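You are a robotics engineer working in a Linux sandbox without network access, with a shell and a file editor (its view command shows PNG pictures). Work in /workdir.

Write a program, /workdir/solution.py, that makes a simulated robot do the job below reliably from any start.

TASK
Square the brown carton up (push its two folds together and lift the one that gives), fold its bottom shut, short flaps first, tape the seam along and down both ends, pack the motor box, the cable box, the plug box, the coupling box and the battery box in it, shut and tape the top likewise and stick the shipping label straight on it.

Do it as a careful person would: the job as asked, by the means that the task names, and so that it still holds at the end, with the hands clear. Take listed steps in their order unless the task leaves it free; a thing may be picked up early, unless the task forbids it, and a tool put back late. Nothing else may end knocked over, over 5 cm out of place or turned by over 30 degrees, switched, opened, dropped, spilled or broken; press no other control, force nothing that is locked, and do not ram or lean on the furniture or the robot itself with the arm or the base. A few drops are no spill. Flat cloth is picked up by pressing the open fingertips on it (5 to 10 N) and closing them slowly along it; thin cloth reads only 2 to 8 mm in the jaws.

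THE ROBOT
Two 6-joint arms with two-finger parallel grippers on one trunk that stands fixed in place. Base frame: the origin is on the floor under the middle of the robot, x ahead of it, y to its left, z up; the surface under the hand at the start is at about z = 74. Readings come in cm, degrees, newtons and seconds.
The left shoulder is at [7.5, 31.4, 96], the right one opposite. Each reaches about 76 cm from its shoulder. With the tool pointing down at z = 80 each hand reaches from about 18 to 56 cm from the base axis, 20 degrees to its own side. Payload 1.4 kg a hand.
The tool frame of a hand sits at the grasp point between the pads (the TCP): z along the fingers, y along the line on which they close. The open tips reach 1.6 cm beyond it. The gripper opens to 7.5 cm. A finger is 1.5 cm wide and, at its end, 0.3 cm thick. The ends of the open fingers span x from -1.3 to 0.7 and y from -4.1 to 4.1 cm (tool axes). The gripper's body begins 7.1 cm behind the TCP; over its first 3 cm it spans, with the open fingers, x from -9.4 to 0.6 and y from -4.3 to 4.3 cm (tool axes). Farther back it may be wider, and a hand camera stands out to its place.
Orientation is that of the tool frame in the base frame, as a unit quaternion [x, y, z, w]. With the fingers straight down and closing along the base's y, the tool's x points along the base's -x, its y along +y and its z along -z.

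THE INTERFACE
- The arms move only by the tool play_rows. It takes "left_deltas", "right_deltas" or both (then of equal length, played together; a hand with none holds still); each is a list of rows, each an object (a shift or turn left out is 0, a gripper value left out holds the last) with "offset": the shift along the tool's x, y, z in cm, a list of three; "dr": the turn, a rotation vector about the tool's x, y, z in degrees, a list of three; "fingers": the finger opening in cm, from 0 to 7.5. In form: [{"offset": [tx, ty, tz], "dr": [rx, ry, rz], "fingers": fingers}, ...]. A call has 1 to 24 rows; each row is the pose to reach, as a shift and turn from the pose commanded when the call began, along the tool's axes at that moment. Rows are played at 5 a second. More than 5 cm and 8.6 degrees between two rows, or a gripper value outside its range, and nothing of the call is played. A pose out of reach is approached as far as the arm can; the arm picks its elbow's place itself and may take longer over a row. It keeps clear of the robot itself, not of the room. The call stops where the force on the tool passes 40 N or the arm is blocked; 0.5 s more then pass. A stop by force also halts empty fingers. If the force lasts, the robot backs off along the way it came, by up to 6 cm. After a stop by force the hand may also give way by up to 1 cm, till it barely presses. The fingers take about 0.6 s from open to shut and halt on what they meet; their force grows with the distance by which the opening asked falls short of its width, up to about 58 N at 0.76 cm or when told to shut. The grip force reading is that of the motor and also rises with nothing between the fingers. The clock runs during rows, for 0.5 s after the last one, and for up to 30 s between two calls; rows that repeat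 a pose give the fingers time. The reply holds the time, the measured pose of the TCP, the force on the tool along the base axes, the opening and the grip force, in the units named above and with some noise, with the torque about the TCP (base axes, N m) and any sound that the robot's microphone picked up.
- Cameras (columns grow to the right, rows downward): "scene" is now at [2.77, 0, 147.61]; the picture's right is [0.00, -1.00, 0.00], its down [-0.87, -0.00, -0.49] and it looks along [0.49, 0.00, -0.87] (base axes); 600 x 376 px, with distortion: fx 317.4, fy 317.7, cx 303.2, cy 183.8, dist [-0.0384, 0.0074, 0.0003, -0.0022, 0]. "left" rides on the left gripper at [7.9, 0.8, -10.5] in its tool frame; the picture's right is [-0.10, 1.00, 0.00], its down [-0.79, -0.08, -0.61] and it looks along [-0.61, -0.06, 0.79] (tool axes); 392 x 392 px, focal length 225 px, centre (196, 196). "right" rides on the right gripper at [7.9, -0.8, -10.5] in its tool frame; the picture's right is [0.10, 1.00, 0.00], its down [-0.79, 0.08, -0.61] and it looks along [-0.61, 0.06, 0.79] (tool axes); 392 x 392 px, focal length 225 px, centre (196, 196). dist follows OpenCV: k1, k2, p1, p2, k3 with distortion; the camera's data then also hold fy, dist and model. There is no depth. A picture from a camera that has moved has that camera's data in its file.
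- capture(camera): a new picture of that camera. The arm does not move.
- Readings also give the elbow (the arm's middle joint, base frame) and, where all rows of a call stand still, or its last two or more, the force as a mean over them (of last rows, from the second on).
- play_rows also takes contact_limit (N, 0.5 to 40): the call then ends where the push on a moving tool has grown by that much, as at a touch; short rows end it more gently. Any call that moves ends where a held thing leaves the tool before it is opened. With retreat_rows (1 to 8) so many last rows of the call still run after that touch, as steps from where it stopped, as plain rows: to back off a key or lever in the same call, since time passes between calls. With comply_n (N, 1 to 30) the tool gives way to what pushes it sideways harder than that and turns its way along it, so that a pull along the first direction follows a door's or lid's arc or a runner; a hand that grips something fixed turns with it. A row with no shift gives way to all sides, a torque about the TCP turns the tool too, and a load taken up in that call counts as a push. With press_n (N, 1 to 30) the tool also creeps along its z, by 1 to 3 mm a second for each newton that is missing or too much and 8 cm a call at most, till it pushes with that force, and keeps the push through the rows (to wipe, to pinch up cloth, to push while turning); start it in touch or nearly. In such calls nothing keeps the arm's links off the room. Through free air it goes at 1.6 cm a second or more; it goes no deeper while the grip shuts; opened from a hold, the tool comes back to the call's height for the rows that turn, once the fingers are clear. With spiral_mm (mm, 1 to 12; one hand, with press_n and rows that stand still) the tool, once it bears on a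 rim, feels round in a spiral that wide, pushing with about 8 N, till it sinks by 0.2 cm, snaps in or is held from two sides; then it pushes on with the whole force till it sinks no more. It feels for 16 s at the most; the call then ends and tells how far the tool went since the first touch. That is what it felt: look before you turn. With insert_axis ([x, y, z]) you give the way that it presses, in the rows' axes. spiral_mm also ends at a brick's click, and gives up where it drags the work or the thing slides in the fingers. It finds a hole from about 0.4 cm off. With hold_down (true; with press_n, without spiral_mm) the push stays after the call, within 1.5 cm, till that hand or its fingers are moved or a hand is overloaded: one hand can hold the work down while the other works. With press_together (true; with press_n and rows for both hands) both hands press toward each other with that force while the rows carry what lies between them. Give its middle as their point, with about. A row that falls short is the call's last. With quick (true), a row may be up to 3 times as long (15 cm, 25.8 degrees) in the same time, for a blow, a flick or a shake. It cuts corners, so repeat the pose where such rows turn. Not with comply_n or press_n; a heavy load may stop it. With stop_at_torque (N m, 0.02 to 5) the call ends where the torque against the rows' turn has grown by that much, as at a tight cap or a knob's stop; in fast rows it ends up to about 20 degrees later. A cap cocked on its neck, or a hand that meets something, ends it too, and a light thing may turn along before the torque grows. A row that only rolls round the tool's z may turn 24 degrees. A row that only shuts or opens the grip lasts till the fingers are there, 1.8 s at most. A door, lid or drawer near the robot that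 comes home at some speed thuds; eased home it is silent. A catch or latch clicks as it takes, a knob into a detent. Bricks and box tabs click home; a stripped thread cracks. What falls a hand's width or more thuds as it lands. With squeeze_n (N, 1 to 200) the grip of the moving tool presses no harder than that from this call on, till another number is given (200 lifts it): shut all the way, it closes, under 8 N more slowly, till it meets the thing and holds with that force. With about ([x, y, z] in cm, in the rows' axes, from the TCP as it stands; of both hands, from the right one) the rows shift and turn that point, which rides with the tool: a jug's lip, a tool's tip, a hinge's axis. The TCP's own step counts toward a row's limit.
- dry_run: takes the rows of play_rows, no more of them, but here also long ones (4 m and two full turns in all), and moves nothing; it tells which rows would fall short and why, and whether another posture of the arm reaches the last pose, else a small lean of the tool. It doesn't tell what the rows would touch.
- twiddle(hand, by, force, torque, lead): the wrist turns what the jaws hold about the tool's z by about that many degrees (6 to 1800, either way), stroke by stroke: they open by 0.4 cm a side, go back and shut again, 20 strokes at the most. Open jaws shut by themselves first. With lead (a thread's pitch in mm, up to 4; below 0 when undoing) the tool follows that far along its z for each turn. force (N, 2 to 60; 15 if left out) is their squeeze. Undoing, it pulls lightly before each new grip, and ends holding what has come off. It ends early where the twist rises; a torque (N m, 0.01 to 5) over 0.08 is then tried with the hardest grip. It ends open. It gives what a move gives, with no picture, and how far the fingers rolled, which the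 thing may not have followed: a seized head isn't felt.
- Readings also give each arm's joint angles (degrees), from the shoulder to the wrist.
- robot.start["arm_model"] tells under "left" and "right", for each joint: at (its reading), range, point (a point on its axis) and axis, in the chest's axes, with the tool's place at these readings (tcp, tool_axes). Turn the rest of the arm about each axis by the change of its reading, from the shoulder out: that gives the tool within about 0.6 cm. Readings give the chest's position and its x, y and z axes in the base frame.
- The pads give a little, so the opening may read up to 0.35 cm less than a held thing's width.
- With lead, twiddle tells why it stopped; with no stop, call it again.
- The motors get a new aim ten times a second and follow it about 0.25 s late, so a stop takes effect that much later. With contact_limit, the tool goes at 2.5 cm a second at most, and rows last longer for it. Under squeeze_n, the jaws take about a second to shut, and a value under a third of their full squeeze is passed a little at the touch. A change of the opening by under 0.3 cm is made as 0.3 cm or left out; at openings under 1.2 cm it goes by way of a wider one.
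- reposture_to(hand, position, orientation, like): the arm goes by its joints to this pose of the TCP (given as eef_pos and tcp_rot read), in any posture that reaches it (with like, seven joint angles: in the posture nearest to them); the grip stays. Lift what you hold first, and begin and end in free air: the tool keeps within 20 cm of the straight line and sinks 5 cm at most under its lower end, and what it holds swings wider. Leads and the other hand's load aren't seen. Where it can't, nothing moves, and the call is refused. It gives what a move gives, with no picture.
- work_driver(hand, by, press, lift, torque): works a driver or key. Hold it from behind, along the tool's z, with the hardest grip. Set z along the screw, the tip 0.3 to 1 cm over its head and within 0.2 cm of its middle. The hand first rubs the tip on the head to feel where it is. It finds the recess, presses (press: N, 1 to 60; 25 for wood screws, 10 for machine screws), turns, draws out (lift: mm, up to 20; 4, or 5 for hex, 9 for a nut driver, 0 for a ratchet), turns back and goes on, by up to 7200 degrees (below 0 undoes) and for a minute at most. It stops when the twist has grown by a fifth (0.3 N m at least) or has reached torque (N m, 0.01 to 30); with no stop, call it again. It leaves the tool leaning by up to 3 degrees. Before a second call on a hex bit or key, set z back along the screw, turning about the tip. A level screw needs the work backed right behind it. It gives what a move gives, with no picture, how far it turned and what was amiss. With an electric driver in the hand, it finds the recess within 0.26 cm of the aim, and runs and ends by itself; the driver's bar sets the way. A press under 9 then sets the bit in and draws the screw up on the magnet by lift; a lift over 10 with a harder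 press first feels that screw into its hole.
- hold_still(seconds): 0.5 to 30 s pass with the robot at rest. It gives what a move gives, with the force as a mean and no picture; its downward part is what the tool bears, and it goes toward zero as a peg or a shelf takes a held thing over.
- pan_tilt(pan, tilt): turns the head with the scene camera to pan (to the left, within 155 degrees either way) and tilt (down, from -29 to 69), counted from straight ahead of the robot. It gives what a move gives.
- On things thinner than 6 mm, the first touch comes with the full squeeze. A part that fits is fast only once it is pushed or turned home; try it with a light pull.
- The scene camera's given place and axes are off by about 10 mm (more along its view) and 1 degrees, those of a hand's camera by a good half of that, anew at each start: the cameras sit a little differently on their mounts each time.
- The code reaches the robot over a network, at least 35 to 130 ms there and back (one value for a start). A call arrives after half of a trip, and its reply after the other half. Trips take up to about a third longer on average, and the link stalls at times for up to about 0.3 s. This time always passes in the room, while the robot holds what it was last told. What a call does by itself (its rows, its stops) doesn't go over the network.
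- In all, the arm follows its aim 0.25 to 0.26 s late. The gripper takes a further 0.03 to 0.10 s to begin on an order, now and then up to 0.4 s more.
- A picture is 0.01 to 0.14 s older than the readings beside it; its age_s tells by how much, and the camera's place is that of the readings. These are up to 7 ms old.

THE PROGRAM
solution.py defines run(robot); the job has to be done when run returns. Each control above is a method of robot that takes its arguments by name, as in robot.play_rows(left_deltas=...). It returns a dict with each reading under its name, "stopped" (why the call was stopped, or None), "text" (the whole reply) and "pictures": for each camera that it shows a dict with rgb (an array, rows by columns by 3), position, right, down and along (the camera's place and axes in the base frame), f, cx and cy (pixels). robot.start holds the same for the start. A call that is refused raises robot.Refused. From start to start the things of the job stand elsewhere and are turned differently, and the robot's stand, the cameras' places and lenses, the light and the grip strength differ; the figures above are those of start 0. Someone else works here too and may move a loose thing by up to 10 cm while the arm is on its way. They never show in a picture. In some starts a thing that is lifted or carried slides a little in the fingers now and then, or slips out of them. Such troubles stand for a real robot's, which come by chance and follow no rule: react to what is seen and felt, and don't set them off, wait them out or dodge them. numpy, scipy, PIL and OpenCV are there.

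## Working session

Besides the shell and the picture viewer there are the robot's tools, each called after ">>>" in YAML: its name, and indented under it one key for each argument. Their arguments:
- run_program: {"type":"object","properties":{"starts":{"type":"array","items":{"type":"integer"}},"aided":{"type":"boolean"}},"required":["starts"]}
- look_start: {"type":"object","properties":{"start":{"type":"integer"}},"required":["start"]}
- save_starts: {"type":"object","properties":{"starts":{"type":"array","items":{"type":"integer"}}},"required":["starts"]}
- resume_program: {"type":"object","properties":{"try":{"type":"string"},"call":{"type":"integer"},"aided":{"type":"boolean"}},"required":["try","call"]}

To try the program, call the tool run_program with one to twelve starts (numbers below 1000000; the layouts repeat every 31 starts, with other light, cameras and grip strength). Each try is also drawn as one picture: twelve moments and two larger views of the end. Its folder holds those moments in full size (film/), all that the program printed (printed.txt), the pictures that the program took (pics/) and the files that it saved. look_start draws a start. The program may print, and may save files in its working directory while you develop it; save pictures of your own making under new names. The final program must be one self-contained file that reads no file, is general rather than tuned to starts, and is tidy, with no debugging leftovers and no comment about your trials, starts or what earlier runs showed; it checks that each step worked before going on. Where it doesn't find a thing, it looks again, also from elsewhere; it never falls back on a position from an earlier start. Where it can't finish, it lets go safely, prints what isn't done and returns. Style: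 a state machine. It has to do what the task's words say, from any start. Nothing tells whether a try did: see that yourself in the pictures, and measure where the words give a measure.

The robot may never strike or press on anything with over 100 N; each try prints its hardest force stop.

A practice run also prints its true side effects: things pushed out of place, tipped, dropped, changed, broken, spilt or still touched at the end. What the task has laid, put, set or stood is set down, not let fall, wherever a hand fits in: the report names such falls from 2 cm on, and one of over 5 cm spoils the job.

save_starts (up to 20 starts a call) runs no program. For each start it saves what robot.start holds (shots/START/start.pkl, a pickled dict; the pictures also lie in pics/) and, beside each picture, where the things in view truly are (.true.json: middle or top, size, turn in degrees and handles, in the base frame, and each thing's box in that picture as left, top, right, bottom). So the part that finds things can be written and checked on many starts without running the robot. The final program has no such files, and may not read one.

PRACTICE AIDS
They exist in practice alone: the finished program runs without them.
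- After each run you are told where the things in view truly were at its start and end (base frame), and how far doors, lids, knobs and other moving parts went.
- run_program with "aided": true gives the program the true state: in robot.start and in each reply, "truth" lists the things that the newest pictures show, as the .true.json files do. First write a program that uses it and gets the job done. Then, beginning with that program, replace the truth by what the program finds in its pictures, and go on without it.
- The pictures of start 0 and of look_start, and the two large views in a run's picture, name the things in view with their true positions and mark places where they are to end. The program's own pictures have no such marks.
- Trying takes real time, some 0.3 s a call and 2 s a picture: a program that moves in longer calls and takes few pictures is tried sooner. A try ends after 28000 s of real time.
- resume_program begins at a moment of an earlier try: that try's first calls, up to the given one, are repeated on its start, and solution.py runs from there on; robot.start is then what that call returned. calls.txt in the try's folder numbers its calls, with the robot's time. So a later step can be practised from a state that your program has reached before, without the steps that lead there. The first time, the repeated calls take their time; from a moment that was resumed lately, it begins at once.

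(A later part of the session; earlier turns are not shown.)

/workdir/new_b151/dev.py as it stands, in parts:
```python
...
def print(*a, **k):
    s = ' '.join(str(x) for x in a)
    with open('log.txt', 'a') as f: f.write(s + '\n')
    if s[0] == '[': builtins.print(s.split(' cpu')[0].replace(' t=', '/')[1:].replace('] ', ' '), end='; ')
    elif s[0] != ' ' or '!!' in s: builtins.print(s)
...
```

View /workdir/runs/157_start53/film.png

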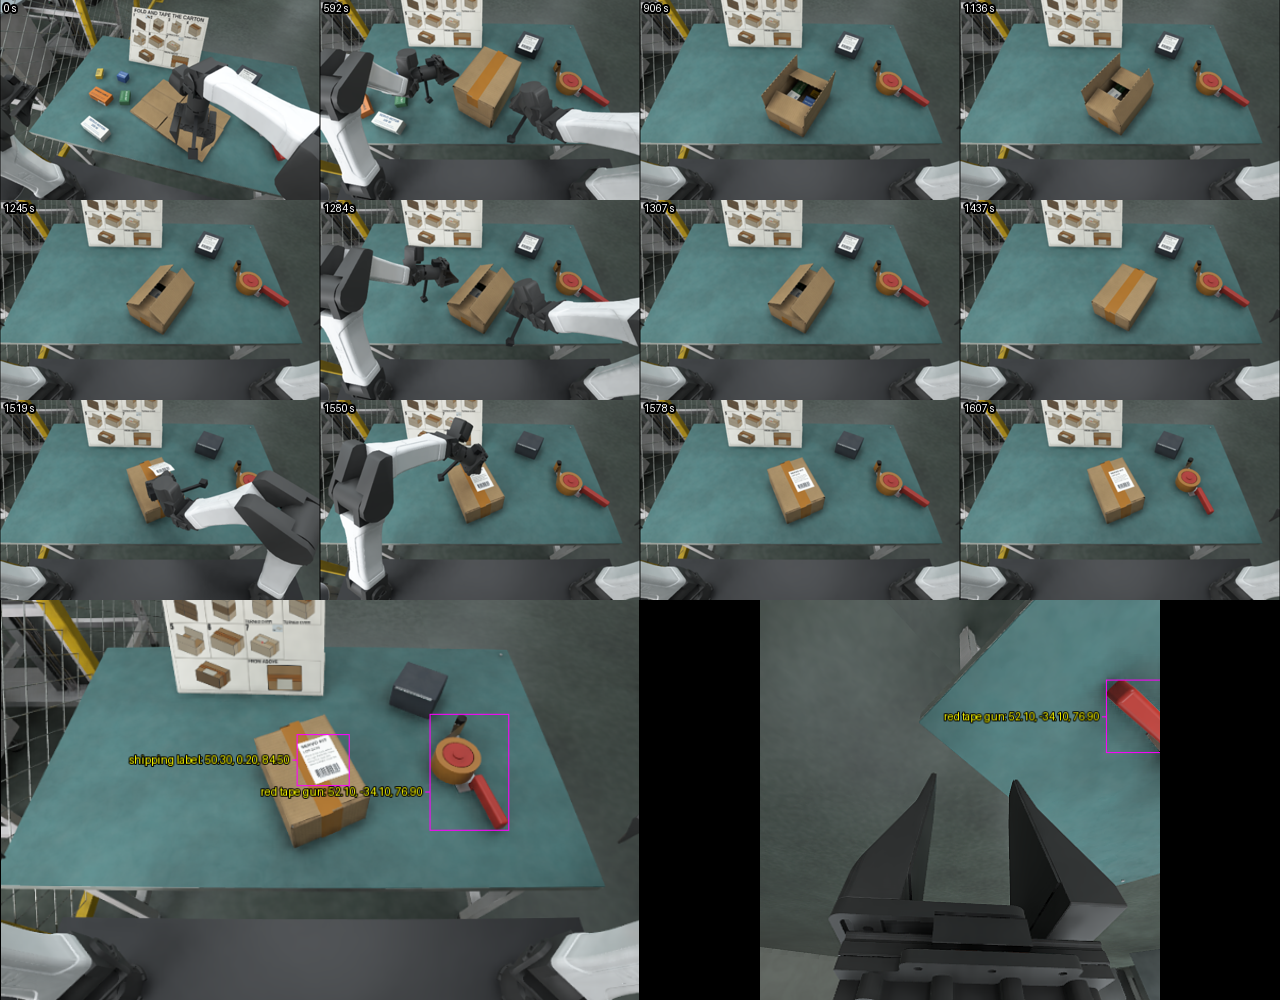

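```bash
cd /workdir && cat new/rig.py
```

```text
class Rig:
    """The robot's arms, driven by true poses in the base frame.

    The joints are soft, so each command leads its goal by what friction, the load and the wanted push will take."""
    STIFFNESS = np.radians([80, 80, 80, 10, 10, 10])
    FRICTION, DRAG = vec(0.47, 0.33, 0.42, 0.9, 0.9, 0.9), vec(0.14, 0.14, 0.15, 0.6, 0.6, 0.6)
    SAG = vec(0, 0.08, 0.3, 0, 0, 0)
    FLEX, PLAY = vec(0, 0.08, 0.1, 0.35, 0.35, 0.3), vec(0.15, 0.1, 0.03, 0.08, 0.12, 0.05)
    ZEROED = vec(0, 17, 80, 82, 90, 0)
    PARKED = vec(-50, 0, 110, 60, 90, 0)

    def __init__(self, robot):
        self.robot = robot
        chest = np.array(robot.start["chest position"], float)
        self.ideal, self.arm = ({h: Arm(robot.start["arm_model"][h], chest) for h in HANDS} for _ in range(2))
        self.room = Room(self.arm)
        self.bias, self.slack, self.trim = ({h: np.zeros(6) for h in HANDS} for _ in range(3))
        self.push = {h: NONE for h in HANDS}
        self.point = {h: TIP for h in HANDS}
        self.load = {h: (0.0, NONE) for h in HANDS}
        self.motors, self.angles, self.now, self.opening = {}, {}, {}, {}
        self.read(robot.start)
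        self.goal, self.sent = dict(self.angles), dict(self.motors)
        self.unsure = set(HANDS)

    def read(self, reply):
        for h in HANDS:
            if h + "_joint angles" in reply:
                self.motors[h] = np.array(reply[h + "_joint angles"], float)[Arm.USED] + self.bias[h]
                self.angles[h] = self.motors[h] + self.give(h, self.motors[h])
                self.now[h] = self.arm[h].fk(self.angles[h])
                self.opening[h] = reply[h + "_opening"]
        return reply

    def shift(self, hand, bias):
        """Where the arm's foot lies for these errors of its joints, given that the tool is read right in the posture of its zeroing."""
        return (self.ideal[hand].fk(self.ZEROED) - self.ideal[hand].fk(self.ZEROED + bias))[:3, 3]

    def correct(self, hand, bias, shift):
        """From now on take the joints to lie this far from their readings, and the arm's foot this far from its model's."""
        arm, change = self.arm[hand], bias - self.bias[hand]
        arm.lo, arm.hi, arm.base = arm.lo + change, arm.hi + change, self.ideal[hand].base + shift
        for angles in (self.bias, self.motors, self.angles, self.goal, self.sent):
            angles[hand] = angles[hand] + change
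        self.now[hand] = arm.fk(self.angles[hand])

    def aimed(self, hand):
        return self.arm[hand].fk(self.goal[hand])

    def lag(self, hand):
        """How far the hand's working point is from its goal."""
        return apply(self.now[hand], self.point[hand]) - apply(self.aimed(hand), self.point[hand])

    def carry(self, hand, balls=(), weight=0.0, centre=NONE, point=TIP):
        """Take note of what the hand holds, in the tool's axes; by default, nothing."""
        self.room.held[hand] = np.reshape(balls, (-1, 4))
        self.load[hand], self.point[hand] = (weight, centre), point

    def burden(self, hand, q):
        """The joint torques that bear the load."""
        arm, (weight, centre) = self.arm[hand], self.load[hand]
        return arm.torques(q, apply(arm.fk(q), centre), weight * Z)

    def weight(self, hand, q):
        """The joint torques that bear the arm itself and the load."""
        arm = self.arm[hand]
        own = arm.torques(q, apply(arm.fk(q), (-2, 0, -11)), 7.5 * Z) + arm.torques(q, arm.joints(q)[1:3].mean(0), 18 * Z) * (0, 1, 1, 0, 0, 0)
        return own + self.burden(hand, q)

    def give(self, hand, q):
        """How far the links lie from the motors' angles: they bend under the weight and trail by their play."""
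        return -self.FLEX * self.weight(hand, q) - self.PLAY * self.slack[hand]

    def lead(self, hand, q, push, most_give=9.0):
        """The joint command that holds the arm at q while it pushes with this force, or with as much as the joints are let to give."""
        arm = self.arm[hand]
        torque = arm.torques(q, apply(arm.fk(q), self.point[hand]), push)
        torque /= max(1, np.abs(torque / self.STIFFNESS).max() / most_give)
        friction = (self.FRICTION + self.DRAG * np.abs(torque + self.weight(hand, q))) * self.slack[hand]
        ahead = (torque + self.burden(hand, q)) / self.STIFFNESS + friction - self.SAG - self.give(hand, q) + self.trim[hand]
        q = np.clip(q + ahead, arm.lo + 0.5, arm.hi - 0.5)
        straight = max(0, 4 - arm.bend + self.bias[hand][2] - q[2])
        return q + straight * vec(0, -0.5, 1, -0.5, 0, 0)

    def play(self, commands, fingers=None, **options):
        """Send joint commands as rows, with rows put between where a step is too long."""
        def told(h, q):
            return self.ideal[h].fk(q - self.bias[h])
        rows = {h: [self.sent[h]] for h in commands}
        for ends in zip(*commands.values()):
            steps = [gap(told(h, rows[h][-1]), told(h, q)) for h, q in zip(commands, ends)]
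            n = max(1, math.ceil(max(max(d / 4.6, a / 8.0) for d, a in steps)))
            for h, q in zip(commands, ends):
                rows[h] += list(np.linspace(rows[h][-1], q, n + 1)[1:])
        for i in range(1, len(next(iter(rows.values()))), 24):
            deltas = {}
            for h, path in rows.items():
                steps = [inv(told(h, self.sent[h])) @ told(h, q) for q in path[i:i + 24]]
                grip = {"fingers": float(min(fingers[h], 7.5))} if fingers and h in fingers else {}
                deltas[h + "_deltas"] = [dict(grip, offset=D[:3, 3].tolist(), dr=rotvec(D[:3, :3]).tolist()) for D in steps]
            try:
                reply = self.read(self.robot.play_rows(**deltas, **options))
            except self.robot.Refused as refusal:
                self.break_off(refusal, ())
            if reply["stopped"]:
                self.break_off(reply["stopped"], HANDS)
            if any("out of reach" in key for key in reply):
                self.break_off("out of reach", rows)
            self.sent.update({h: path[i:i + 24][-1] for h, path in rows.items()})

    def break_off(self, why, halted):
        """Give up the goals after a move that was cut short. The robot now holds the halted arms where they stand."""
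        self.sent.update({h: self.motors[h] for h in halted})
        for h in HANDS:
            self.goal[h], self.push[h], self.slack[h], self.trim[h] = self.angles[h], NONE, np.zeros(6), np.zeros(6)
        self.unsure = set(HANDS)
        raise Trouble("a move was cut short (%s)" % why)

    def run(self, angles, pushes=None, fingers=None, most_give=9.0):
        """Lead the arms through these joint angles, one row each."""
        commands = {h: [] for h in angles}
        for h, path in angles.items():
            for i, q in enumerate(path):
                self.slack[h] = np.clip(self.slack[h] + (q - self.goal[h]) / 0.25, -1, 1)
                self.trim[h] = self.trim[h] * np.exp(-np.abs(q - self.goal[h]) / 3)
                self.goal[h], self.push[h] = q, pushes[h][i] if pushes else NONE
                commands[h].append(self.lead(h, q, self.push[h], most_give))
        self.play(commands, fingers)

    def solve(self, hand, T):
        q, margin = self.arm[hand].ik(T)
        if margin < -4:
            raise Trouble("the %s hand cannot reach %s" % (hand, T[:3, 3].round()))
        return q

    def follow(self, paths, step=1.5, deg=5.0, push=None, fingers=None, **options):
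        """Go straight through way poses, the hands in time with each other. push gives a force for all poses or for each."""
        angles, pushes = {h: [] for h in paths}, {h: [] for h in paths}
        last = {h: (self.aimed(h), self.push[h]) for h in paths}
        for i in range(len(next(iter(paths.values())))):
            ends = {h: (paths[h][i], np.broadcast_to(push[h], (len(paths[h]), 3))[i] if push else NONE) for h in paths}
            sizes = [(*gap(last[h][0], ends[h][0]), np.linalg.norm(ends[h][1] - last[h][1])) for h in paths]
            n = max(1, math.ceil(max(max(d / step, a / deg, f / 3) for d, a, f in sizes) - 1e-6))
            for h, t in itertools.product(paths, np.arange(1, n + 1) / n):
                angles[h].append(self.solve(h, blend(last[h][0], ends[h][0], t)))
                pushes[h].append(last[h][1] * (1 - t) + ends[h][1] * t)
            last = ends
        self.run(angles, pushes, fingers, **options)

    def press(self, forces):
        """Change the push of the hands where they are."""
        self.follow({h: [self.aimed(h)] for h in forces}, push=forces)

    def gauge(self, hand, opening, skip=(), alone=True):
        other = OTHER[hand]
        return self.room.gauge(hand, opening, None if alone else self.room.balls(other, self.goal[other], self.opening[other]), skip)

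    def rate(self, hand, poses, opening=0.0, skip=()):
        """How well the arm can take these poses: 24 when far from its joints' limits and 2 cm clear of things, below 0 if it cannot."""
        Q = []
        margin = 20
        for T in poses:
            q, spare = self.arm[hand].ik(T)
            Q.append(q)
            margin = min(margin, spare)
            if margin < 0:
                return margin - 100
        gaps = self.gauge(hand, opening, skip)(np.array(Q))
        clear = 10 * min(gaps[:, 2:].min(), gaps[..., 1:].min(), 2)
        return min(margin, clear) * (1 + max(margin, clear) / 100)

    def travel(self, goals, fingers=None):
        """Bring the hands to these poses or joint angles by clear ways, together where they keep apart."""
        goals = {h: g if g.ndim == 1 else self.solve(h, g) for h, g in goals.items()}
        rows = {}
        for h, q in goals.items():
            gaps = self.gauge(h, max(self.opening[h], (fingers or {}).get(h, 0)), alone=len(goals) == 2)
            rows[h] = self.pace(h, self.room.way(h, self.goal[h], q, gaps))
        if len(rows) == 2:
            n = max(len(r) for r in rows.values())
            rows = {h: np.vstack([r] + [r[-1]] * (n - len(r))) for h, r in rows.items()}
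            apart = self.apart(rows["left"], rows["right"])
            if apart.min() < min(4, apart[0] - 0.5, apart[-1] - 0.5):
                for h in HANDS if self.apart(rows["left"][0], goals["right"]).min() < 4 else HANDS[::-1]:
                    self.travel({h: goals[h]}, fingers)
                return
        self.run(rows, fingers=fingers)

    def apart(self, left, right, opening=7.5):
        """The gap between the arms, for each pair of their sets of angles."""
        left, right = np.broadcast_arrays(left, right)
        return self.room.gauge("left", opening, self.room.balls("right", right, opening))(left)[..., -1].min(1)

    def pace(self, hand, corners):
        """Rows along a way that start and stop gently."""
        Q = np.vstack([corners[0]] + [self.room.line(a, b, 1.0)[1:] for a, b in zip(corners, corners[1:])])
        _, tcp, R = self.arm[hand].frames(Q)
        turned = np.degrees(Rot.from_matrix(R[:-1].transpose(0, 2, 1) @ R[1:]).magnitude())
        along = np.append(0, np.cumsum(np.maximum(np.linalg.norm(np.diff(tcp, axis=0), axis=1) / 3.8, turned / 6.5) + 1e-6))
        n = math.ceil(along[-1]) + 2
        speed = np.minimum(np.minimum(np.arange(n) + 1, n - np.arange(n)) / 3, 1)
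        return np.column_stack([np.interp(np.cumsum(speed) / speed.sum() * along[-1], along, q) for q in Q.T])

    def settle(self, *hands):
        """In free air, take out what is left between the goal and the pose reached.

        A command that would stand far ahead of the resting tool is left out: the robot would take the arm for blocked."""
        for _ in range(3):
            commands = {}
            for h in (h for h in hands if np.linalg.norm(self.lag(h)) > 0.25):
                error, trim, slack = self.goal[h] - self.angles[h], self.trim[h], self.slack[h]
                behind, past = error * slack >= 0, (error * slack < 0) & (np.abs(error) > 0.3)
                self.trim[h], self.slack[h] = trim + (0.8 * behind - 0.3 * past) * error, np.where(past, -np.sign(slack), slack)
                q = self.lead(h, self.goal[h], self.push[h])
                if gap(self.arm[h].fk(q), self.arm[h].fk(self.motors[h]))[0] < 5.8:
                    commands[h] = [q] * 2
                else:
                    self.trim[h], self.slack[h] = trim, slack
            if commands:
                self.play(commands)
        if any(np.linalg.norm(self.lag(h)) > 4 for h in hands):
            self.break_off("the arm stays far from its goal", ())

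    def reach(self, goals, fingers=None):
        self.travel(goals, fingers)
        self.settle(*goals)

    def grip(self, hand, opening, rows=3, **options):
        """The arm is told to move by a hair: told to stand still as it lets go, the robot would drop the command's lead."""
        self.play({hand: [self.sent[hand] + 0.02] * rows}, {hand: opening}, **options)

    def wait(self, seconds):
        self.read(self.robot.hold_still(seconds=seconds))

    def park(self, *hands):
        """Put the arms aside, out of the head's view. There a command that has got out of step is set anew."""
        goals = {h: self.PARKED for h in hands or HANDS if np.abs(self.goal[h] - self.PARKED).max() > 1}
        if goals:
            self.travel(goals)
        self.unsure.update(h for h in hands or HANDS if np.abs(self.sent[h] - self.motors[h]).max() > 4)
        for h in self.unsure.intersection(hands or HANDS):
            q = self.sent[h] - self.bias[h]
            T = self.ideal[h].fk(q)
            self.read(self.robot.reposture_to(hand=h, position=T[:3, 3].tolist(), orientation=Rot.from_matrix(T[:3, :3]).as_quat().tolist(),
                                              like=np.insert(q, 2, 0).tolist()))
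            self.unsure.remove(h)

    def back_off(self, hand):
        """Stop pushing and move up and away from whatever the hand is near, and most of all from the robot itself."""
        gaps = self.gauge(hand, self.opening[hand], alone=False)
        self.goal[hand] = self.angles[hand]
        steps = [2 * unit(d) for d in itertools.product((-1, 0, 1), (-1, 0, 1), (0, 1)) if any(d)]
        path = [self.now[hand]]
        for _ in range(10):
            poses = [pose(step) @ path[-1] for step in steps]
            Q, margins = zip(*(self.arm[hand].ik(T) for T in poses))
            crowding = np.maximum(3 - gaps(np.array(Q)), 0).max(1)
            crowding = crowding.sum(1) + 3 * crowding[:, [1, 2, -2, -1]].sum(1)
            best = int(np.argmin(crowding - 0.3 * np.array(steps)[:, 2] + 100 * (np.array(margins) < 0)))
            if margins[best] < 0 or not crowding.any():
                break
            path.append(poses[best])
            if not crowding[best]:
                break
        self.follow({hand: path})
```

```bash
cd /workdir && cp -r new new_b157 && grep -n -A42 "^def match" new/see.py; grep -n -A22 "def middles" new/eyes.py; grep -n -B1 -A32 "^class Picture" new/see.py; grep -n -A4 -E "^def (near|back|flat|up|nudge|leeway|gap)\(" new/*.py; cat new/dev.py; cat build.sh dr.sh
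```

```text
180:def match(sight, shape, guesses, spread, reaches):
181-    """How well shape(values) fits the picture at best, from any of the guesses, and those values."""
182-    def draw(values):
183-        return [sight[0].project(corners(shape(values)))]
184-    best = (0.0, None)
185-    for guess in guesses:
186-        values = fit(draw, [sight], guess, spread, reaches)[0]
187-        best = max(best, (agreement(sight, draw(values)[0]), values), key=first)
188-    return best
140:    def middles(self, pic, colours, height, areas, taken=(), glare=""):
141-        """Where on the table the patches of these colours lie whose size, in square cm, is in the given range; not in the blocks taken.
142-
143-        glare names colours that part of a patch may show instead."""
144-        for px in pic.patches(colours + glare):
145-            p = pic.on_level(px.mean(0), height)
146-            area = len(px) * (apply(inv(pic.T), p)[2] / pic.f[0]) ** 2
147-            if areas[0] < area < areas[1] and sample(pic.mask(colours), px).sum() > 6:
148-                if self.inside_table(p) > -2 and not (taken and distances(p, taken).min() < 1):
149-                    yield tuple((2 * p[:2]).round() / 2)
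150-
151-    def carton(self, pic, shape, guess, spread, angles):
152-        """How well the carton's shape fits, and its values: near the guess or else, with one of these corner angles, wherever its colour is."""
153-        sight, reaches = (pic, self.CARD, "table white"), (20, 14, 9, 6, 4, 3, 2, 2)
154-        score, values = match(sight, shape, [guess], spread, reaches)
155-        if score < 0.62 and angles:
156-            guesses = [guess]
157-            for angle in angles:
158-                middle = corners(shape(vec(*guess[:3], angle, *guess[4:]))).mean((0, 1))
159-                guesses += [vec(*(guess[:2] + p - middle[:2]), guess[2] + yaw, angle, *guess[4:])
160-                            for p in self.middles(pic, self.CARD, middle[2], (200, 2000)) for yaw in (0, -25, 25, -50, 50)]
161-            score, values = match(sight, shape, guesses, spread, reaches)
162-        return score, values
34-
35:class Picture:
36-    """A picture without its lens's distortion, its pixels sorted by colour, and the camera's pose T."""
37-
38-    def __init__(self, pic, teal=None):
39-        """teal is the table's colour as this camera shows it; if it is not given, the table must fill much of the picture."""
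40-        u, _, vt = np.linalg.svd(np.column_stack([pic["right"], pic["down"], pic["along"]]))
41-        self.T, self.hand = pose(pic["position"], u @ vt), None
42-        self.f = vec(pic["f"], pic.get("fy", pic["f"]))
43-        self.c = vec(pic["cx"], pic["cy"]) - 0.5
44-        K = np.array([[self.f[0], 0, self.c[0]], [0, self.f[1], self.c[1]], [0, 0, 1]])
45-        self.rgb = cv2.undistort(np.ascontiguousarray(pic["rgb"]), K, np.array(pic.get("dist", np.zeros(5)), float))
46-        smooth = cv2.GaussianBlur(self.rgb.astype(np.float32), (0, 0), 0.6) + 4
47-        tint = np.log(smooth[..., ::2] / smooth[..., 1:2])
48-        table = (np.abs(tint - (commonest_teal(tint[smooth[..., 1] > 50]) if teal is None else teal[:2])).max(-1) < 0.08) & (smooth[..., 1] > 50)
49-        self.teal = np.median(np.dstack([tint, smooth[..., 1]])[table], 0) if teal is None or table.mean() > 0.05 else teal
50-        self.tint, self.light = tint - self.teal[:2], smooth[..., 1] / self.teal[2]
51-        self.look = np.dstack([self.tint, 0.15 * np.minimum(self.light, 1.8)])
52-        unlike = np.array([np.min([((self.tint - np.float32(t)) ** 2).sum(-1) for t in tints], 0) for tints in COLOURS.values()])
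53-        unlike[list(COLOURS).index("grey")] -= (self.light > 1.35) & (smooth.min(-1) > 205)  # overexposed white has lost its tint
54-        for d, nearest in zip(unlike, unlike == unlike.min(0)):  # a thin fringe of mixed colour goes to what lies beside it
55-            d += 10 - 10 * cv2.dilate(cv2.erode(nearest.astype(np.uint8), np.ones((3, 3))), np.ones((7, 7)))
56-        lit = smooth.max(-1) > 0.17 * self.teal[2]
57-        self.colour = {name: nearest & lit for name, nearest in zip(COLOURS, unlike == unlike.min(0))}
58-        self.colour["white"] = self.colour["grey"] & (self.light > 0.85)
59-        self.colour["dark"] = self.colour["grey"] & (self.light < 0.7) | ~lit
60-        self.colour["paper"] = self.colour["white"] & (self.light > 0.7 * cv2.dilate(self.light, np.ones((41, 41))))
61-        self.masks = {}
62-
63-    def mask(self, colours):
64-        """The pixels of any of these colours; with "not" before them, all others."""
65-        if colours not in self.masks:
66-            names = colours.split()
67-            self.masks[colours] = (np.any([self.colour[name] for name in names if name != "not"], 0) != ("not" in names)).astype(np.float32)
new/kin.py:64:def flat(x, y, yaw, z=TABLE):
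new/kin.py-65-    return pose((x, y, z), turn(Z, yaw))
new/kin.py-66-
new/kin.py-67-
new/kin.py:68:def nudge(x):
new/kin.py-69-    """A shift and a rotation vector as a pose."""
new/kin.py-70-    return pose(x[:3], cv2.Rodrigues(np.radians(x[3:6]))[0])
new/kin.py-71-
new/kin.py-72-
new/kin.py:73:def up(T, height):
new/kin.py-74-    return pose(height * Z) @ T
new/kin.py-75-
new/kin.py-76-
new/kin.py:77:def back(T, way):
new/kin.py-78-    """The tool's pose drawn back along its fingers."""
new/kin.py-79-    return T @ pose(-way * Z)
new/kin.py-80-
new/kin.py-81-
--
new/kin.py:120:def gap(A, B):
new/kin.py-121-    """Distance (cm) and angle (degrees) between two poses."""
new/kin.py-122-    return np.linalg.norm(A[:3, 3] - B[:3, 3]), np.linalg.norm(rotvec(A[:3, :3].T @ B[:3, :3]))
new/kin.py-123-
new/kin.py-124-
new/kin.py:125:def near(A, B, cm, deg):
new/kin.py-126-    return np.all(np.array(gap(A, B)) <= (cm, deg))
new/kin.py-127-
new/kin.py-128-
new/kin.py-129-class Arm:
--
new/room.py:18:def leeway(balls, blocks):
new/room.py-19-    """The least gap between balls (x, y, z, radius) and blocks."""
new/room.py-20-    return (distances(balls[:, :3], blocks) - balls[:, 3:]).min()
new/room.py-21-
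new/room.py-22-


# ---- development only ----
import pickle, glob, io, time, traceback
np.set_printoptions(precision=1, suppress=True, linewidth=170)
import builtins
def print(*a, **k):
    s = ' '.join(str(x) for x in a)
    with open('log.txt', 'a') as f: f.write(s + '\n')
    if s[0] == '[': builtins.print(s.split(' cpu')[0].replace(' t=', '/')[1:].replace('] ', ' '), end='; ')
    elif s[0] != ' ' or '!!' in s: builtins.print(s)
class Proxy:
    def __init__(s, robot):
        s._r, s.n, s.t, s.truth, s.last = robot, 0, robot.start.get('time_s', 0), {}, robot.start
    def __getattr__(s, k):
        f = getattr(s._r, k)
        if k in ('start', 'Refused'): return f
        def call(**a):
            try: r = f(**a)
            except s._r.Refused as e:
                print('   !! after call', s.n, k, 'refused:', str(e)[:200]); raise
            s.n += 1
            s.t = r.get('time_s', s.t)
            if 'left_force' in r: s.last = r
            if r.get('pictures'): s.truth = {t['name']: t for t in r.get('truth') or []}
            if r.get('stopped'): print('   !! call', s.n, 'stopped:', r['stopped'])
            if any('out of reach' in k for k in r): print('   !! call', s.n, 'short', {h: (vec(*r[h + '_joint angles']).round(), vec(*r[h + '_eef_pos'])) for h in HANDS if h + '_deltas' in a})
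            h = str(r.get('heard', ''))
            if h.replace('rip', '').replace('snap', '').strip(', '): print('   !! call', s.n, 'heard', h[:80])
            return r
        return call
class Pick(pickle.Pickler):
    def persistent_id(s, o):
        if isinstance(o, Proxy): return 'robot'
        if isinstance(o, type) and o.__name__ in ('Job', 'Bench', 'Rig', 'Room', 'Eyes', 'Arm'): return o.__name__
def dump(job):
    b = io.BytesIO(); Pick(b, 4).dump(job); return b.getvalue()
def undump(data, robot):
    class U(pickle.Unpickler):
        def persistent_load(s, k): return robot if k == 'robot' else globals()[k]
    return U(io.BytesIO(data)).load()
def key(r): return np.array([r['time_s'] / 3, *r['left_joint angles'], *r['right_joint angles']])
def checkpoint(job, tag):
    job.rig.wait(0.5); r = job.rig.robot
    with open('log3.pkl', 'ab') as f: pickle.dump((key(r.last), r.n, dump(job)), f)
    print('[%d t=%.0f] %s' % (r.n, r.t, tag), flush=True)
def restore(robot):
    best = (0.25, None)
    for p in sorted(glob.glob('/workdir/runs/*/log3.pkl'))[::-1][:40]:
        with open(p, 'rb') as f:
            while True:
                try: k, n, data = pickle.load(f)
                except EOFError: break
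                d = np.abs(k - key(robot.start)).max()
                if d < best[0] - 1e-9: best = (d, n, data)
    robot.n = best[1]
    with open('log3.pkl', 'ab') as f: pickle.dump((key(robot.start), *best[1:]), f)
    return undump(best[2], robot)
def true_carton(T):
    th = 90; B = 'brown carton '
    for s in ('left', 'right', 'back'):
        if B + s + ' wall' in T: th = T[B + s + ' wall']['now']; th = 180 - th if s == 'back' else th
    d, n = vec(-cos(th), sin(th), 0), vec(sin(th), cos(th), 0)
    a, b = [], []
    for s, w in {'front': -8.5 * d - 0.15 * Y, 'back': 8.5 * d + 0.15 * Y, 'left': 12 * X + 0.17 * n, 'right': -12 * X - 0.17 * n}.items():
        k = B + s + ' wall' if s != 'front' else B[:-1]
        if k in T: a.append(w); b.append(T[k]['centre'])
        for e, sg in (('top', 1), ('bottom', -1)):
            k = B + s + ' ' + e + ' flap'
            if k in T: a.append(w + Z * sg * (4.7 if s in ('left', 'right') else 5.1)); b.append(T[k]['pivot'])
    a, b = np.array(a), np.array(b, float)
    if len(a) < 3 or np.linalg.svd(a - a.mean(0))[1][1] < 1: return None, th
    R = Rot.align_vectors(b - b.mean(0), a - a.mean(0))[0].as_matrix()
    return pose(b.mean(0) - R @ a.mean(0), R), th
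def diff(b, name):
    T = b.rig.robot.truth
    if name == 'carton':
        F, th = true_carton(T); C = b.frame(); s = 'carton %s' % b.carton.round(0).astype(int)
        if F is not None: s += ' e%s %.0f tilt%.0f th%.0f' % (C[:3, 3] - F[:3, 3], wrap(bearing(C[:3, 0]) - bearing(F[:3, 0]), 180), np.degrees(np.arccos(np.abs(F[2, :3]).max().clip(0, 1))), th)
        return s + ' ' + ' '.join('%s%.0f' % (''.join(w[0] for w in n.split()[2:4]), t['now']) for n, t in sorted(T.items()) if n.endswith('flap') and abs(t['now']) > 4)
    t = T.get({'gun': 'red tape gun', 'label': 'shipping label'}.get(name, name + ' box')); P = b.place[name]
    s = '%s(%.0f %.0f %.0f)' % (name[:4], *P[:2, 3], bearing(P[:3, 0]))
    return s + ('e(%.1f %.1f %.1f %.0f)' % (*(P[:3, 3] - t['centre']), wrap(bearing(P[:3, 0]) - t['yaw'], 90)) if t else '')
SCORES = []; _match = match
def match(*a):
    r = _match(*a); SCORES.append(r[0]); return r
_spot = Bench.spot
def spot(b, pic, name, anywhere=True):
    ok = _spot(b, pic, name, anywhere); hand = pic.hand is not None
    s = (diff(b, name) if ok else name + ' UNSEEN') + ' q%.2f' % max(SCORES or [0]); SCORES.clear()
    last = globals().setdefault('LAST', {})
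    now = (ok, hand, (b.carton[:3] if name == 'carton' else b.place[name][:2, 3]) if ok else 0)
    if name not in last or last[name][:2] != now[:2] or np.abs(last[name][2] - now[2]).max() > 0.5 or name == 'carton' and anywhere:
        print('   %d%s %s' % (b.rig.robot.n, 'H' if hand else 's', s))
    last[name] = now
    with open('sights.pkl', 'ab') as f: pickle.dump((b.rig.robot.n, name, ok, pic.T, b.stance, b.carton, dict(b.place)), f)
    return ok
Bench.spot = spot
_held = Eyes.held
def held(e, hand, name, grip):
    g = _held(e, hand, name, grip)
    print('   %d held' % e.rig.robot.n, name, '-' if g is None else '%s %s' % ((inv(g) @ grip)[:3, 3], rotvec((inv(g) @ grip)[:3, :3])), 'q%.2f' % max(SCORES)); SCORES.clear()
    return g
Eyes.held = held
def show(g, tag='', hands=HANDS):
    print('   %d' % g.robot.n, tag, ' | '.join('%s %s lag%s F%s' % (h[0], apply(g.now[h], g.point[h]), g.lag(h), vec(*g.robot.last[h + '_force']).round()) for h in hands))
def run(robot):
    robot = Proxy(robot)
    job = restore(robot) if robot.t > 0 else Job(robot)
    job.bench.__dict__.setdefault('doubted', {})
    globals().get('patch', lambda job: None)(job)
    step = Job.step
    class Stop(Exception): pass
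    def stepped(job):
        checkpoint(job, job.state + ' cpu%.0f' % time.process_time())
        if job.state == STOP or sum(int(v) for k, v in job.failures.items() if k != "true_up") >= before + MAXFAIL: raise Stop
        step(job)
    before = sum(int(v) for k, v in job.failures.items() if k != "true_up")
    Job.step = stepped
    try: job.run()
    except Stop: pass
_play = Rig.play
def play(g, commands, fingers=None, **o):
    _play(g, commands, fingers, **o)
    with open('moves.pkl', 'ab') as f:
        for h, c in commands.items(): pickle.dump(dict(n=g.robot.n, h=h, rows=np.array(c), motors=g.motors[h], goal=g.goal[h], angles=g.angles[h], slack=g.slack[h], trim=g.trim[h], push=g.push[h], load=g.load[h][0], lag=g.lag(h), F=g.robot.last[h + '_force']), f)
Rig.play = play
_taped = Eyes.taped
def taped(e, pic, points, across):
    blue = sample(pic.tint[..., 1], pic.project(points[:, None] + np.outer((-5.5, 5.5, -1.2, 0, 1.2), across)))
    print('   %d taped' % e.rig.robot.n, (100 * (blue[:, :2].min(1) - blue[:, 2:].min(1))).round())
    return _taped(e, pic, points, across)
Eyes.taped = taped
_stuck = Job.stuck_label
def stuck(j):
    L = _stuck(j); T = j.rig.robot.truth; t = T.get('shipping label'); F = true_carton(T)[0]
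    print('   %d label' % j.rig.robot.n, None if L is None else (L[:2, 3], round(bearing(L[:3, 0]), 1)), 'q%.2f' % max(SCORES or [0]), t and F is not None and (apply(inv(F), vec(*t['centre'])), round(wrap(t['yaw'] - bearing(F[:3, 0]), 90), 1))); SCORES.clear()
    return L
Job.stuck_label = stuck
#!/bin/bash
# ./build.sh [dev [STOP_STATE [MAXFAIL [extra.py]]]]
cd /workdir; cat new/{kin,room,see,model,rig,eyes,bench,job}.py > solution.py
if [ "$1" = dev ]; then echo "STOP = '$2'; MAXFAIL = ${3:-2}" >> solution.py; cat new/dev.py $4 >> solution.py; fi
python3 -m py_compile solution.py && wc -l solution.py
#!/bin/bash
# dr.sh "layouts" flags
L=($1); A=(); B=(); for i in "${!L[@]}"; do if ((i%2)); then B+=(${L[$i]}); else A+=(${L[$i]}); fi; done
OMP_NUM_THREADS=1 python3 dry.py ${A[@]} $2 > /tmp/dry0.txt 2>&1 & OMP_NUM_THREADS=1 python3 dry.py ${B[@]} $2 > /tmp/dry1.txt 2>&1; wait
cat /tmp/dry0.txt /tmp/dry1.txt | (grep -q Traceback /tmp/dry[01].txt && tail -20 || sort -n) | cut -c1-220
```

```bash
cd /workdir && ls runs/157_start58/pics | tail -75 | grep png | tr '\n' ' '; echo; ls runs/157_start51/pics | tail -100 | grep png | tr '\n' ' '; sed -n 1,45p new/eyes.py; ls *.py | tr '\n' ' '
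```

```text
720_right.png 723_right.png 732_scene.png 735_right.png 738_right.png 741_right.png 745_right.png 748_right.png 751_right.png 754_right.png 757_right.png 766_scene.png 769_right.png 772_right.png 775_right.png 779_right.png 782_right.png 785_right.png 788_right.png 791_right.png 799_scene.png 802_right.png 805_right.png 808_right.png 812_right.png 815_right.png 818_right.png 821_right.png 824_right.png 832_scene.png 835_right.png 838_right.png 841_right.png 844_right.png 847_right.png 851_right.png 854_right.png 857_right.png 
778_right.png 781_right.png 784_right.png 787_right.png 790_right.png 798_scene.png 801_right.png 804_right.png 807_right.png 811_right.png 814_right.png 817_right.png 820_right.png 823_right.png 832_scene.png 835_right.png 838_right.png 841_right.png 845_right.png 848_right.png 851_right.png 854_right.png 858_right.png 867_scene.png 870_right.png 874_right.png 878_right.png 882_right.png 885_right.png 888_right.png 891_right.png 895_right.png 903_scene.png 906_right.png 909_right.png 912_right.png 916_right.png 919_right.png 922_right.png 925_right.png 928_right.png 936_scene.png 939_right.png 943_right.png 947_right.png 951_right.png 954_right.png 957_right.png 960_right.png 963_right.png 

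class Eyes:
    """Finds the things of the job by laying their outlines on the edges in pictures."""
    CARD = "brown tape"
    HEAD_TILT = 58
    FENCE = 12.5  # from the table's edge
    SLANT = 0.65  # the flat carton seems to slope away by so many degrees, its near edges being in shade

    # The joints' ranges for looking with a hand, and how far off its aim the target may lie: at ease, and failing that.
    VIEWING = (((-60, -35, 30, -30, 35, -100), (55, 60, 150, 80, 135, 100), 13), ((-50, -20, 30, -30, 12, -110), (50, 65, 140, 82, 120, 110), 21))

    def __init__(self, rig):
        self.rig = rig
        pics = {name: Picture(pic) for name, pic in rig.robot.start["pictures"].items()}
        self.teal = {name: pic.teal for name, pic in pics.items()}
        self.seat = {h: inv(rig.ideal[h].fk(rig.motors[h])) @ pics[h].T for h in HANDS}
        self.mount = {name: np.eye(4) for name in ("scene",) + HANDS}
        self.size = {name: size for name, (size, _) in BOXES.items()}
        self.table = None

    def capture(self, name):
        """A picture with its camera's true pose; one from a hand also holds the joints' readings."""
        rig = self.rig
        pic = Picture(rig.robot.capture(camera=name)["pictures"][name], self.teal[name])
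        if name in HANDS:
            q = rig.ideal[name].ik(pic.T @ inv(self.seat[name]))[0]
            pic.readings = q + rig.give(name, q)
            pic.hand = rig.arm[name].fk(pic.readings + rig.bias[name])
            pic.T = pic.hand @ self.seat[name]
        pic.T = pic.T @ self.mount[name]
        return pic

    def viewpoints(self, hand, target, count, face):
        """Joint angles, as unlike as may be, at which the hand's camera looks past the fingers at a target that faces this way."""
        rig = self.rig
        for low, high, cone in self.VIEWING:
            Q = rig.room.random.uniform(low, high, (150000, 6))
            _, tcp, R = rig.arm[hand].frames(Q)
            line = target - tcp - R @ self.seat[hand][:3, 3]
            way = np.linalg.norm(line, axis=1)
            ahead = R @ self.seat[hand][:3, :3] @ unit((0, -0.3, 1))
            Q = Q[((ahead * line).sum(1) > cos(cone) * way) & (way > 26) & (way < 46) & (line @ face < -(0.45 + 0.15 * face[2]) * way)]
            Q = Q[rig.gauge(hand, 7.5, alone=False)(Q).min((1, 2)) > 3] if len(Q) else Q
            if len(Q) > 3 * count:
a1.py a2.py a3.py a4.py a5.py a_.py addlay.py an1.py c1.py c2.py c3.py c4.py c5.py c6.py c7.py c8.py ck.py dry.py e_.py ed.py gunsight.py gunsight2.py gunsight3.py lastpics.py lay2.py layouts.py lead.py mc.py mock.py montage.py mv.py mv2.py mvs.py nt.py plot.py s10.py s11.py s12.py s13.py s14.py s15.py s16.py s17.py s18.py s19.py s2.py s20.py s21.py s22.py s23.py s24.py s25.py s26.py s27.py s28.py s29.py s3.py s30.py s31.py s32.py s33.py s34.py s35.py s36.py s37.py s38.py s39.py s4.py s40.py s41.py s42.py s43.py s5.py s6.py s7.py s8.py s9.py search1.py sight.py solution.py st_.py syn.py t66.py to.py tools.py v1.py 
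```

```bash
cd /workdir && sed -n 1,33p new/see.py; sed -n 68,178p new/see.py; cat ed.py; python3 - <<'E'
from PIL import Image
import glob
fs=['runs/157_start58/pics/%s.png'%n for n in ('835_right','838_right','841_right','845_right')]+['runs/157_start51/pics/%s.png'%n for n in ('939_right','943_right','947_right','951_right')]
import os
fs=[f for f in fs if os.path.exists(f)][:6]
W=Image.new('RGB',(392*3,392*2))
for i,f in enumerate(fs): W.paste(Image.open(f),(392*(i%3),392*(i//3)))
W.save('/tmp/flipped.png'); print(fs)
E
```

```text
CORNERS = np.array([(x, y, z) for x in (-1, 1) for y in (-1, 1) for z in (-1, 1)], float)
COLOURS = {  # log red/green and log blue/green, less those of the table
    "table": [(0, 0)], "grey": [(0.34, 0)], "brown": [(0.52, -0.3)], "tape": [(0.7, -0.62)],
    "orange": [(0.9, -0.75), (0.9, -1.1)], "yellow": [(0.42, -0.8), (0.5, -1.3)],
    "green": [(-0.2, -0.32), (0.02, -0.24)], "blue": [(-0.2, 0.5), (0.05, 0.33)], "red": [(1.15, -0.08)]}


def corners(blocks):
    """The eight corners of each block."""
    T = np.array([T for T, _ in blocks])
    return np.einsum("bij,bkj->bki", T[:, :3, :3], CORNERS * np.array([half for _, half in blocks])[:, None]) + T[:, None, :3, 3]


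def sample(image, px):
    px = np.asarray(px, np.float32)
    return cv2.remap(image, px.reshape(len(px), -1, 2), None, cv2.INTER_LINEAR).reshape(px.shape[:-1] + image.shape[2:])


def between(px, ends, t):
    """Points part of the way between pairs of projected corners."""
    px = px.reshape(-1, 2)
    return px[ends[:, 0]] * (1 - t[:, None]) + px[ends[:, 1]] * t[:, None]


def commonest_teal(tints):
    """The least red of the colours that are common among these."""
    counts, reds, blues = np.histogram2d(*tints.T, bins=60, range=((-0.9, 0.3), (-0.6, 0.6)))
    counts = cv2.GaussianBlur(counts, (0, 0), 1)
    i, j = np.argwhere((counts == cv2.dilate(counts, np.ones((7, 7)))) & (counts > 0.12 * counts.max()))[0]
    return vec(reds[i], blues[j]) + 0.01

        return self.masks[colours]

    def blank(self, blocks):
        """Forget the colours where these blocks show."""
        hidden = np.zeros(self.light.shape, np.uint8)
        for px in self.project(corners(blocks)):
            if np.isfinite(px).all():
                cv2.fillConvexPoly(hidden, cv2.convexHull(px.clip(-9999, 9999).astype(np.int32)), 1)
        self.colour, self.masks = {name: pixels & (hidden == 0) for name, pixels in self.colour.items()}, {}

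    def patches(self, colours, least=12, width=1):
        """The pixels of each patch of these colours, the largest first; without the parts that are narrower than width."""
        mask = cv2.morphologyEx(self.mask(colours).astype(np.uint8), cv2.MORPH_OPEN, np.ones((2, 2), np.uint8), anchor=(0, 0))
        mask = cv2.morphologyEx(mask, cv2.MORPH_CLOSE, np.ones((3, 3), np.uint8))
        mask = cv2.morphologyEx(mask, cv2.MORPH_OPEN, cv2.getStructuringElement(cv2.MORPH_ELLIPSE, (width, width)))
        _, labels, stats, _ = cv2.connectedComponentsWithStats(mask)
        return [np.argwhere(labels == i)[:, ::-1] for i in 1 + np.argsort(-stats[1:, 4])[:16] if stats[i, 4] >= least]

    def project(self, p, T=None):
        """Pixels of points; NaN for those that are not before the camera."""
        q = apply(inv(self.T if T is None else T), p)
        return q[..., :2] / np.where(q[..., 2:] > 1, q[..., 2:], np.nan) * self.f + self.c

    def on_level(self, px, z):
        xy = (np.asarray(px, float) - self.c) / self.f
        d = np.concatenate([xy, np.ones(xy.shape[:-1] + (1,))], -1) @ self.T[:3, :3].T
        return self.T[:3, 3] + d * ((z - self.T[2, 3]) / d[..., 2:])

    def outline(self, px, spacing=2.5):
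        """Points on the outline of projected blocks: the two corners that each lies between, how far along, and its normal."""
        ends, lines = [], []
        for b in np.flatnonzero(np.isfinite(px).all((1, 2))):
            hull = 8 * b + cv2.convexHull(px[b].astype(np.float32), returnPoints=False).ravel()
            ends.append(np.column_stack([hull, np.roll(hull, -1)]))
        if not ends:
            return np.zeros((0, 2), int), np.zeros(0), np.zeros((0, 2))
        starts = np.cumsum([0] + [len(e) for e in ends[:-1]])
        ends, px = np.vstack(ends), px.reshape(-1, 2)
        a, d = px[ends[:, 0]], px[ends[:, 1]] - px[ends[:, 0]]
        length = np.linalg.norm(d, axis=1)
        normal = d[:, ::-1] * (1, -1) / (length[:, None] + 1e-9)
        count = np.minimum(length / spacing + 0.4, 200).astype(int)
        i = np.repeat(np.arange(len(ends)), count)
        t = (np.arange(len(i)) - (np.cumsum(count) - count)[i] + 0.5) / count[i]
        at = a[i] + d[i] * t[:, None]
        outside = np.maximum.reduceat((at + 0.3 * normal[i]) @ normal.T - (a * normal).sum(1), starts, 1).min(1) > 0
        keep = outside & (at > 3).all(1) & (at < vec(*self.rgb.shape[1::-1]) - 4).all(1)
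        return ends[i[keep]], t[keep], normal[i[keep]]

    def edges(self, px, colours, ground, reach):
        """Look across the outline, up to reach pixels either way, for where the colours give way to those of the ground.

        Gives the outline's points for which such an edge is seen, and how far along its normal each edge lies."""
        ends, t, normal = self.outline(px)
        if not len(t):
            return ends, t, normal, t
        at = between(px, ends, t)
        steps = np.arange(-reach - 3, reach + 3.1, 0.5)
        line = at[:, None] + normal[:, None] * steps[:, None]
        own, other = (sample(self.mask(c), line) for c in (colours, ground))
        total = np.cumsum(own - other, 1)
        best = 6 + np.argmax((total - 0.002 * np.abs(steps))[:, 6:-6], 1)
        rows, near = np.arange(len(t))[:, None], best[:, None] + np.arange(-5, 7)
        seen = (own[rows, near[:, :5]].mean(1) > 0.6) & (other[rows, near[:, -3:]].mean(1) > 0.5)
        tint = sample(self.look, line[rows, near])
        inner, outer = tint[:, :2].mean(1, keepdims=True), tint[:, -2:].mean(1, keepdims=True)
        share = ((tint - outer) * (inner - outer)).sum(-1) / (((inner - outer) ** 2).sum(-1) + 1e-6)
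        shift = steps[near[:, 0]] - 0.25 + 0.5 * share.clip(0, 1).sum(1)
        return ends[seen], t[seen], normal[seen], ((at * normal).sum(1) + shift)[seen]


def misfit(px, edges):
    """By how many pixels the projected blocks' outline misses each edge."""
    ends, t, normal, level = edges
    return np.nan_to_num((between(px, ends, t) * normal).sum(1) - level)


def fit(draw, sights, guess, spread, reaches, noise=1):
    """The values for which outlines lie best on the edges seen, and the misfits in each sight.

    draw(values) gives projected blocks for each sight, which is a picture, the thing's colours and the ground's.
    The values keep to the guess within about their spread where the pictures, good to noise pixels, don't tell."""
    guess, spread = vec(*guess), vec(*spread)
    x = guess
    for reach in reaches:
        edges = [pic.edges(px, colours, ground, reach) for px, (pic, colours, ground) in zip(draw(x), sights)]

        def errors(x):
            return np.concatenate([misfit(px, e) for px, e in zip(draw(x), edges)])
        r = errors(x)
        J = np.column_stack([(errors(x + d) - r) * 1e3 for d in np.diag(spread) * 1e-3])
        step = np.zeros(len(x))
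        for scale in (0.5, 0.3, 0.2):
            w = 1 / (1 + ((r + J @ step) / max(scale * reach, 0.5)) ** 2) / max(noise, reach / 3) ** 2
            step = -np.linalg.solve(J.T * w @ J + np.eye(len(x)), J.T * w @ r + (x - guess) / spread)
        x = x + step * spread
    return x, [misfit(px, e) for px, e in zip(draw(x), edges)]


def agreement(sight, px):
    """The share of the blocks' outline, as far as nothing hides it, along which the picture shows an edge."""
    pic, colours, ground = sight
    ends, t, normal = pic.outline(px)
    if len(t) < 8:
        return 0.0
    beside = between(px, ends, t) + 2 * normal
    open_to_view = (sample(pic.mask(colours) + pic.mask(ground), beside) > 0.5).sum()
    size = np.ptp(between(px, ends, t), axis=0).max()
    misses = misfit(px, pic.edges(px, colours, ground, 3)) / min(0.9 + size / 120, 2.5)
    return np.exp(-misses ** 2).sum() / max(open_to_view, 0.5 * len(t))

def sub(f,a,b):
    f='/workdir/new/%s.py'%f; s=open(f).read(); assert s.count(a)==1,(f,a,s.count(a)); open(f,'w').write(s.replace(a,b))
def cut(f,a,b,new):
    f='/workdir/new/%s.py'%f; s=open(f).read(); assert s.count(a)==1,(f,a,s.count(a)); i=s.index(a); j=s.index(b,i+1) if b else len(s); open(f,'w').write(s[:i]+new+s[j:])
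['runs/157_start58/pics/835_right.png', 'runs/157_start58/pics/838_right.png', 'runs/157_start58/pics/841_right.png', 'runs/157_start51/pics/939_right.png', 'runs/157_start51/pics/943_right.png', 'runs/157_start51/pics/947_right.png']
```

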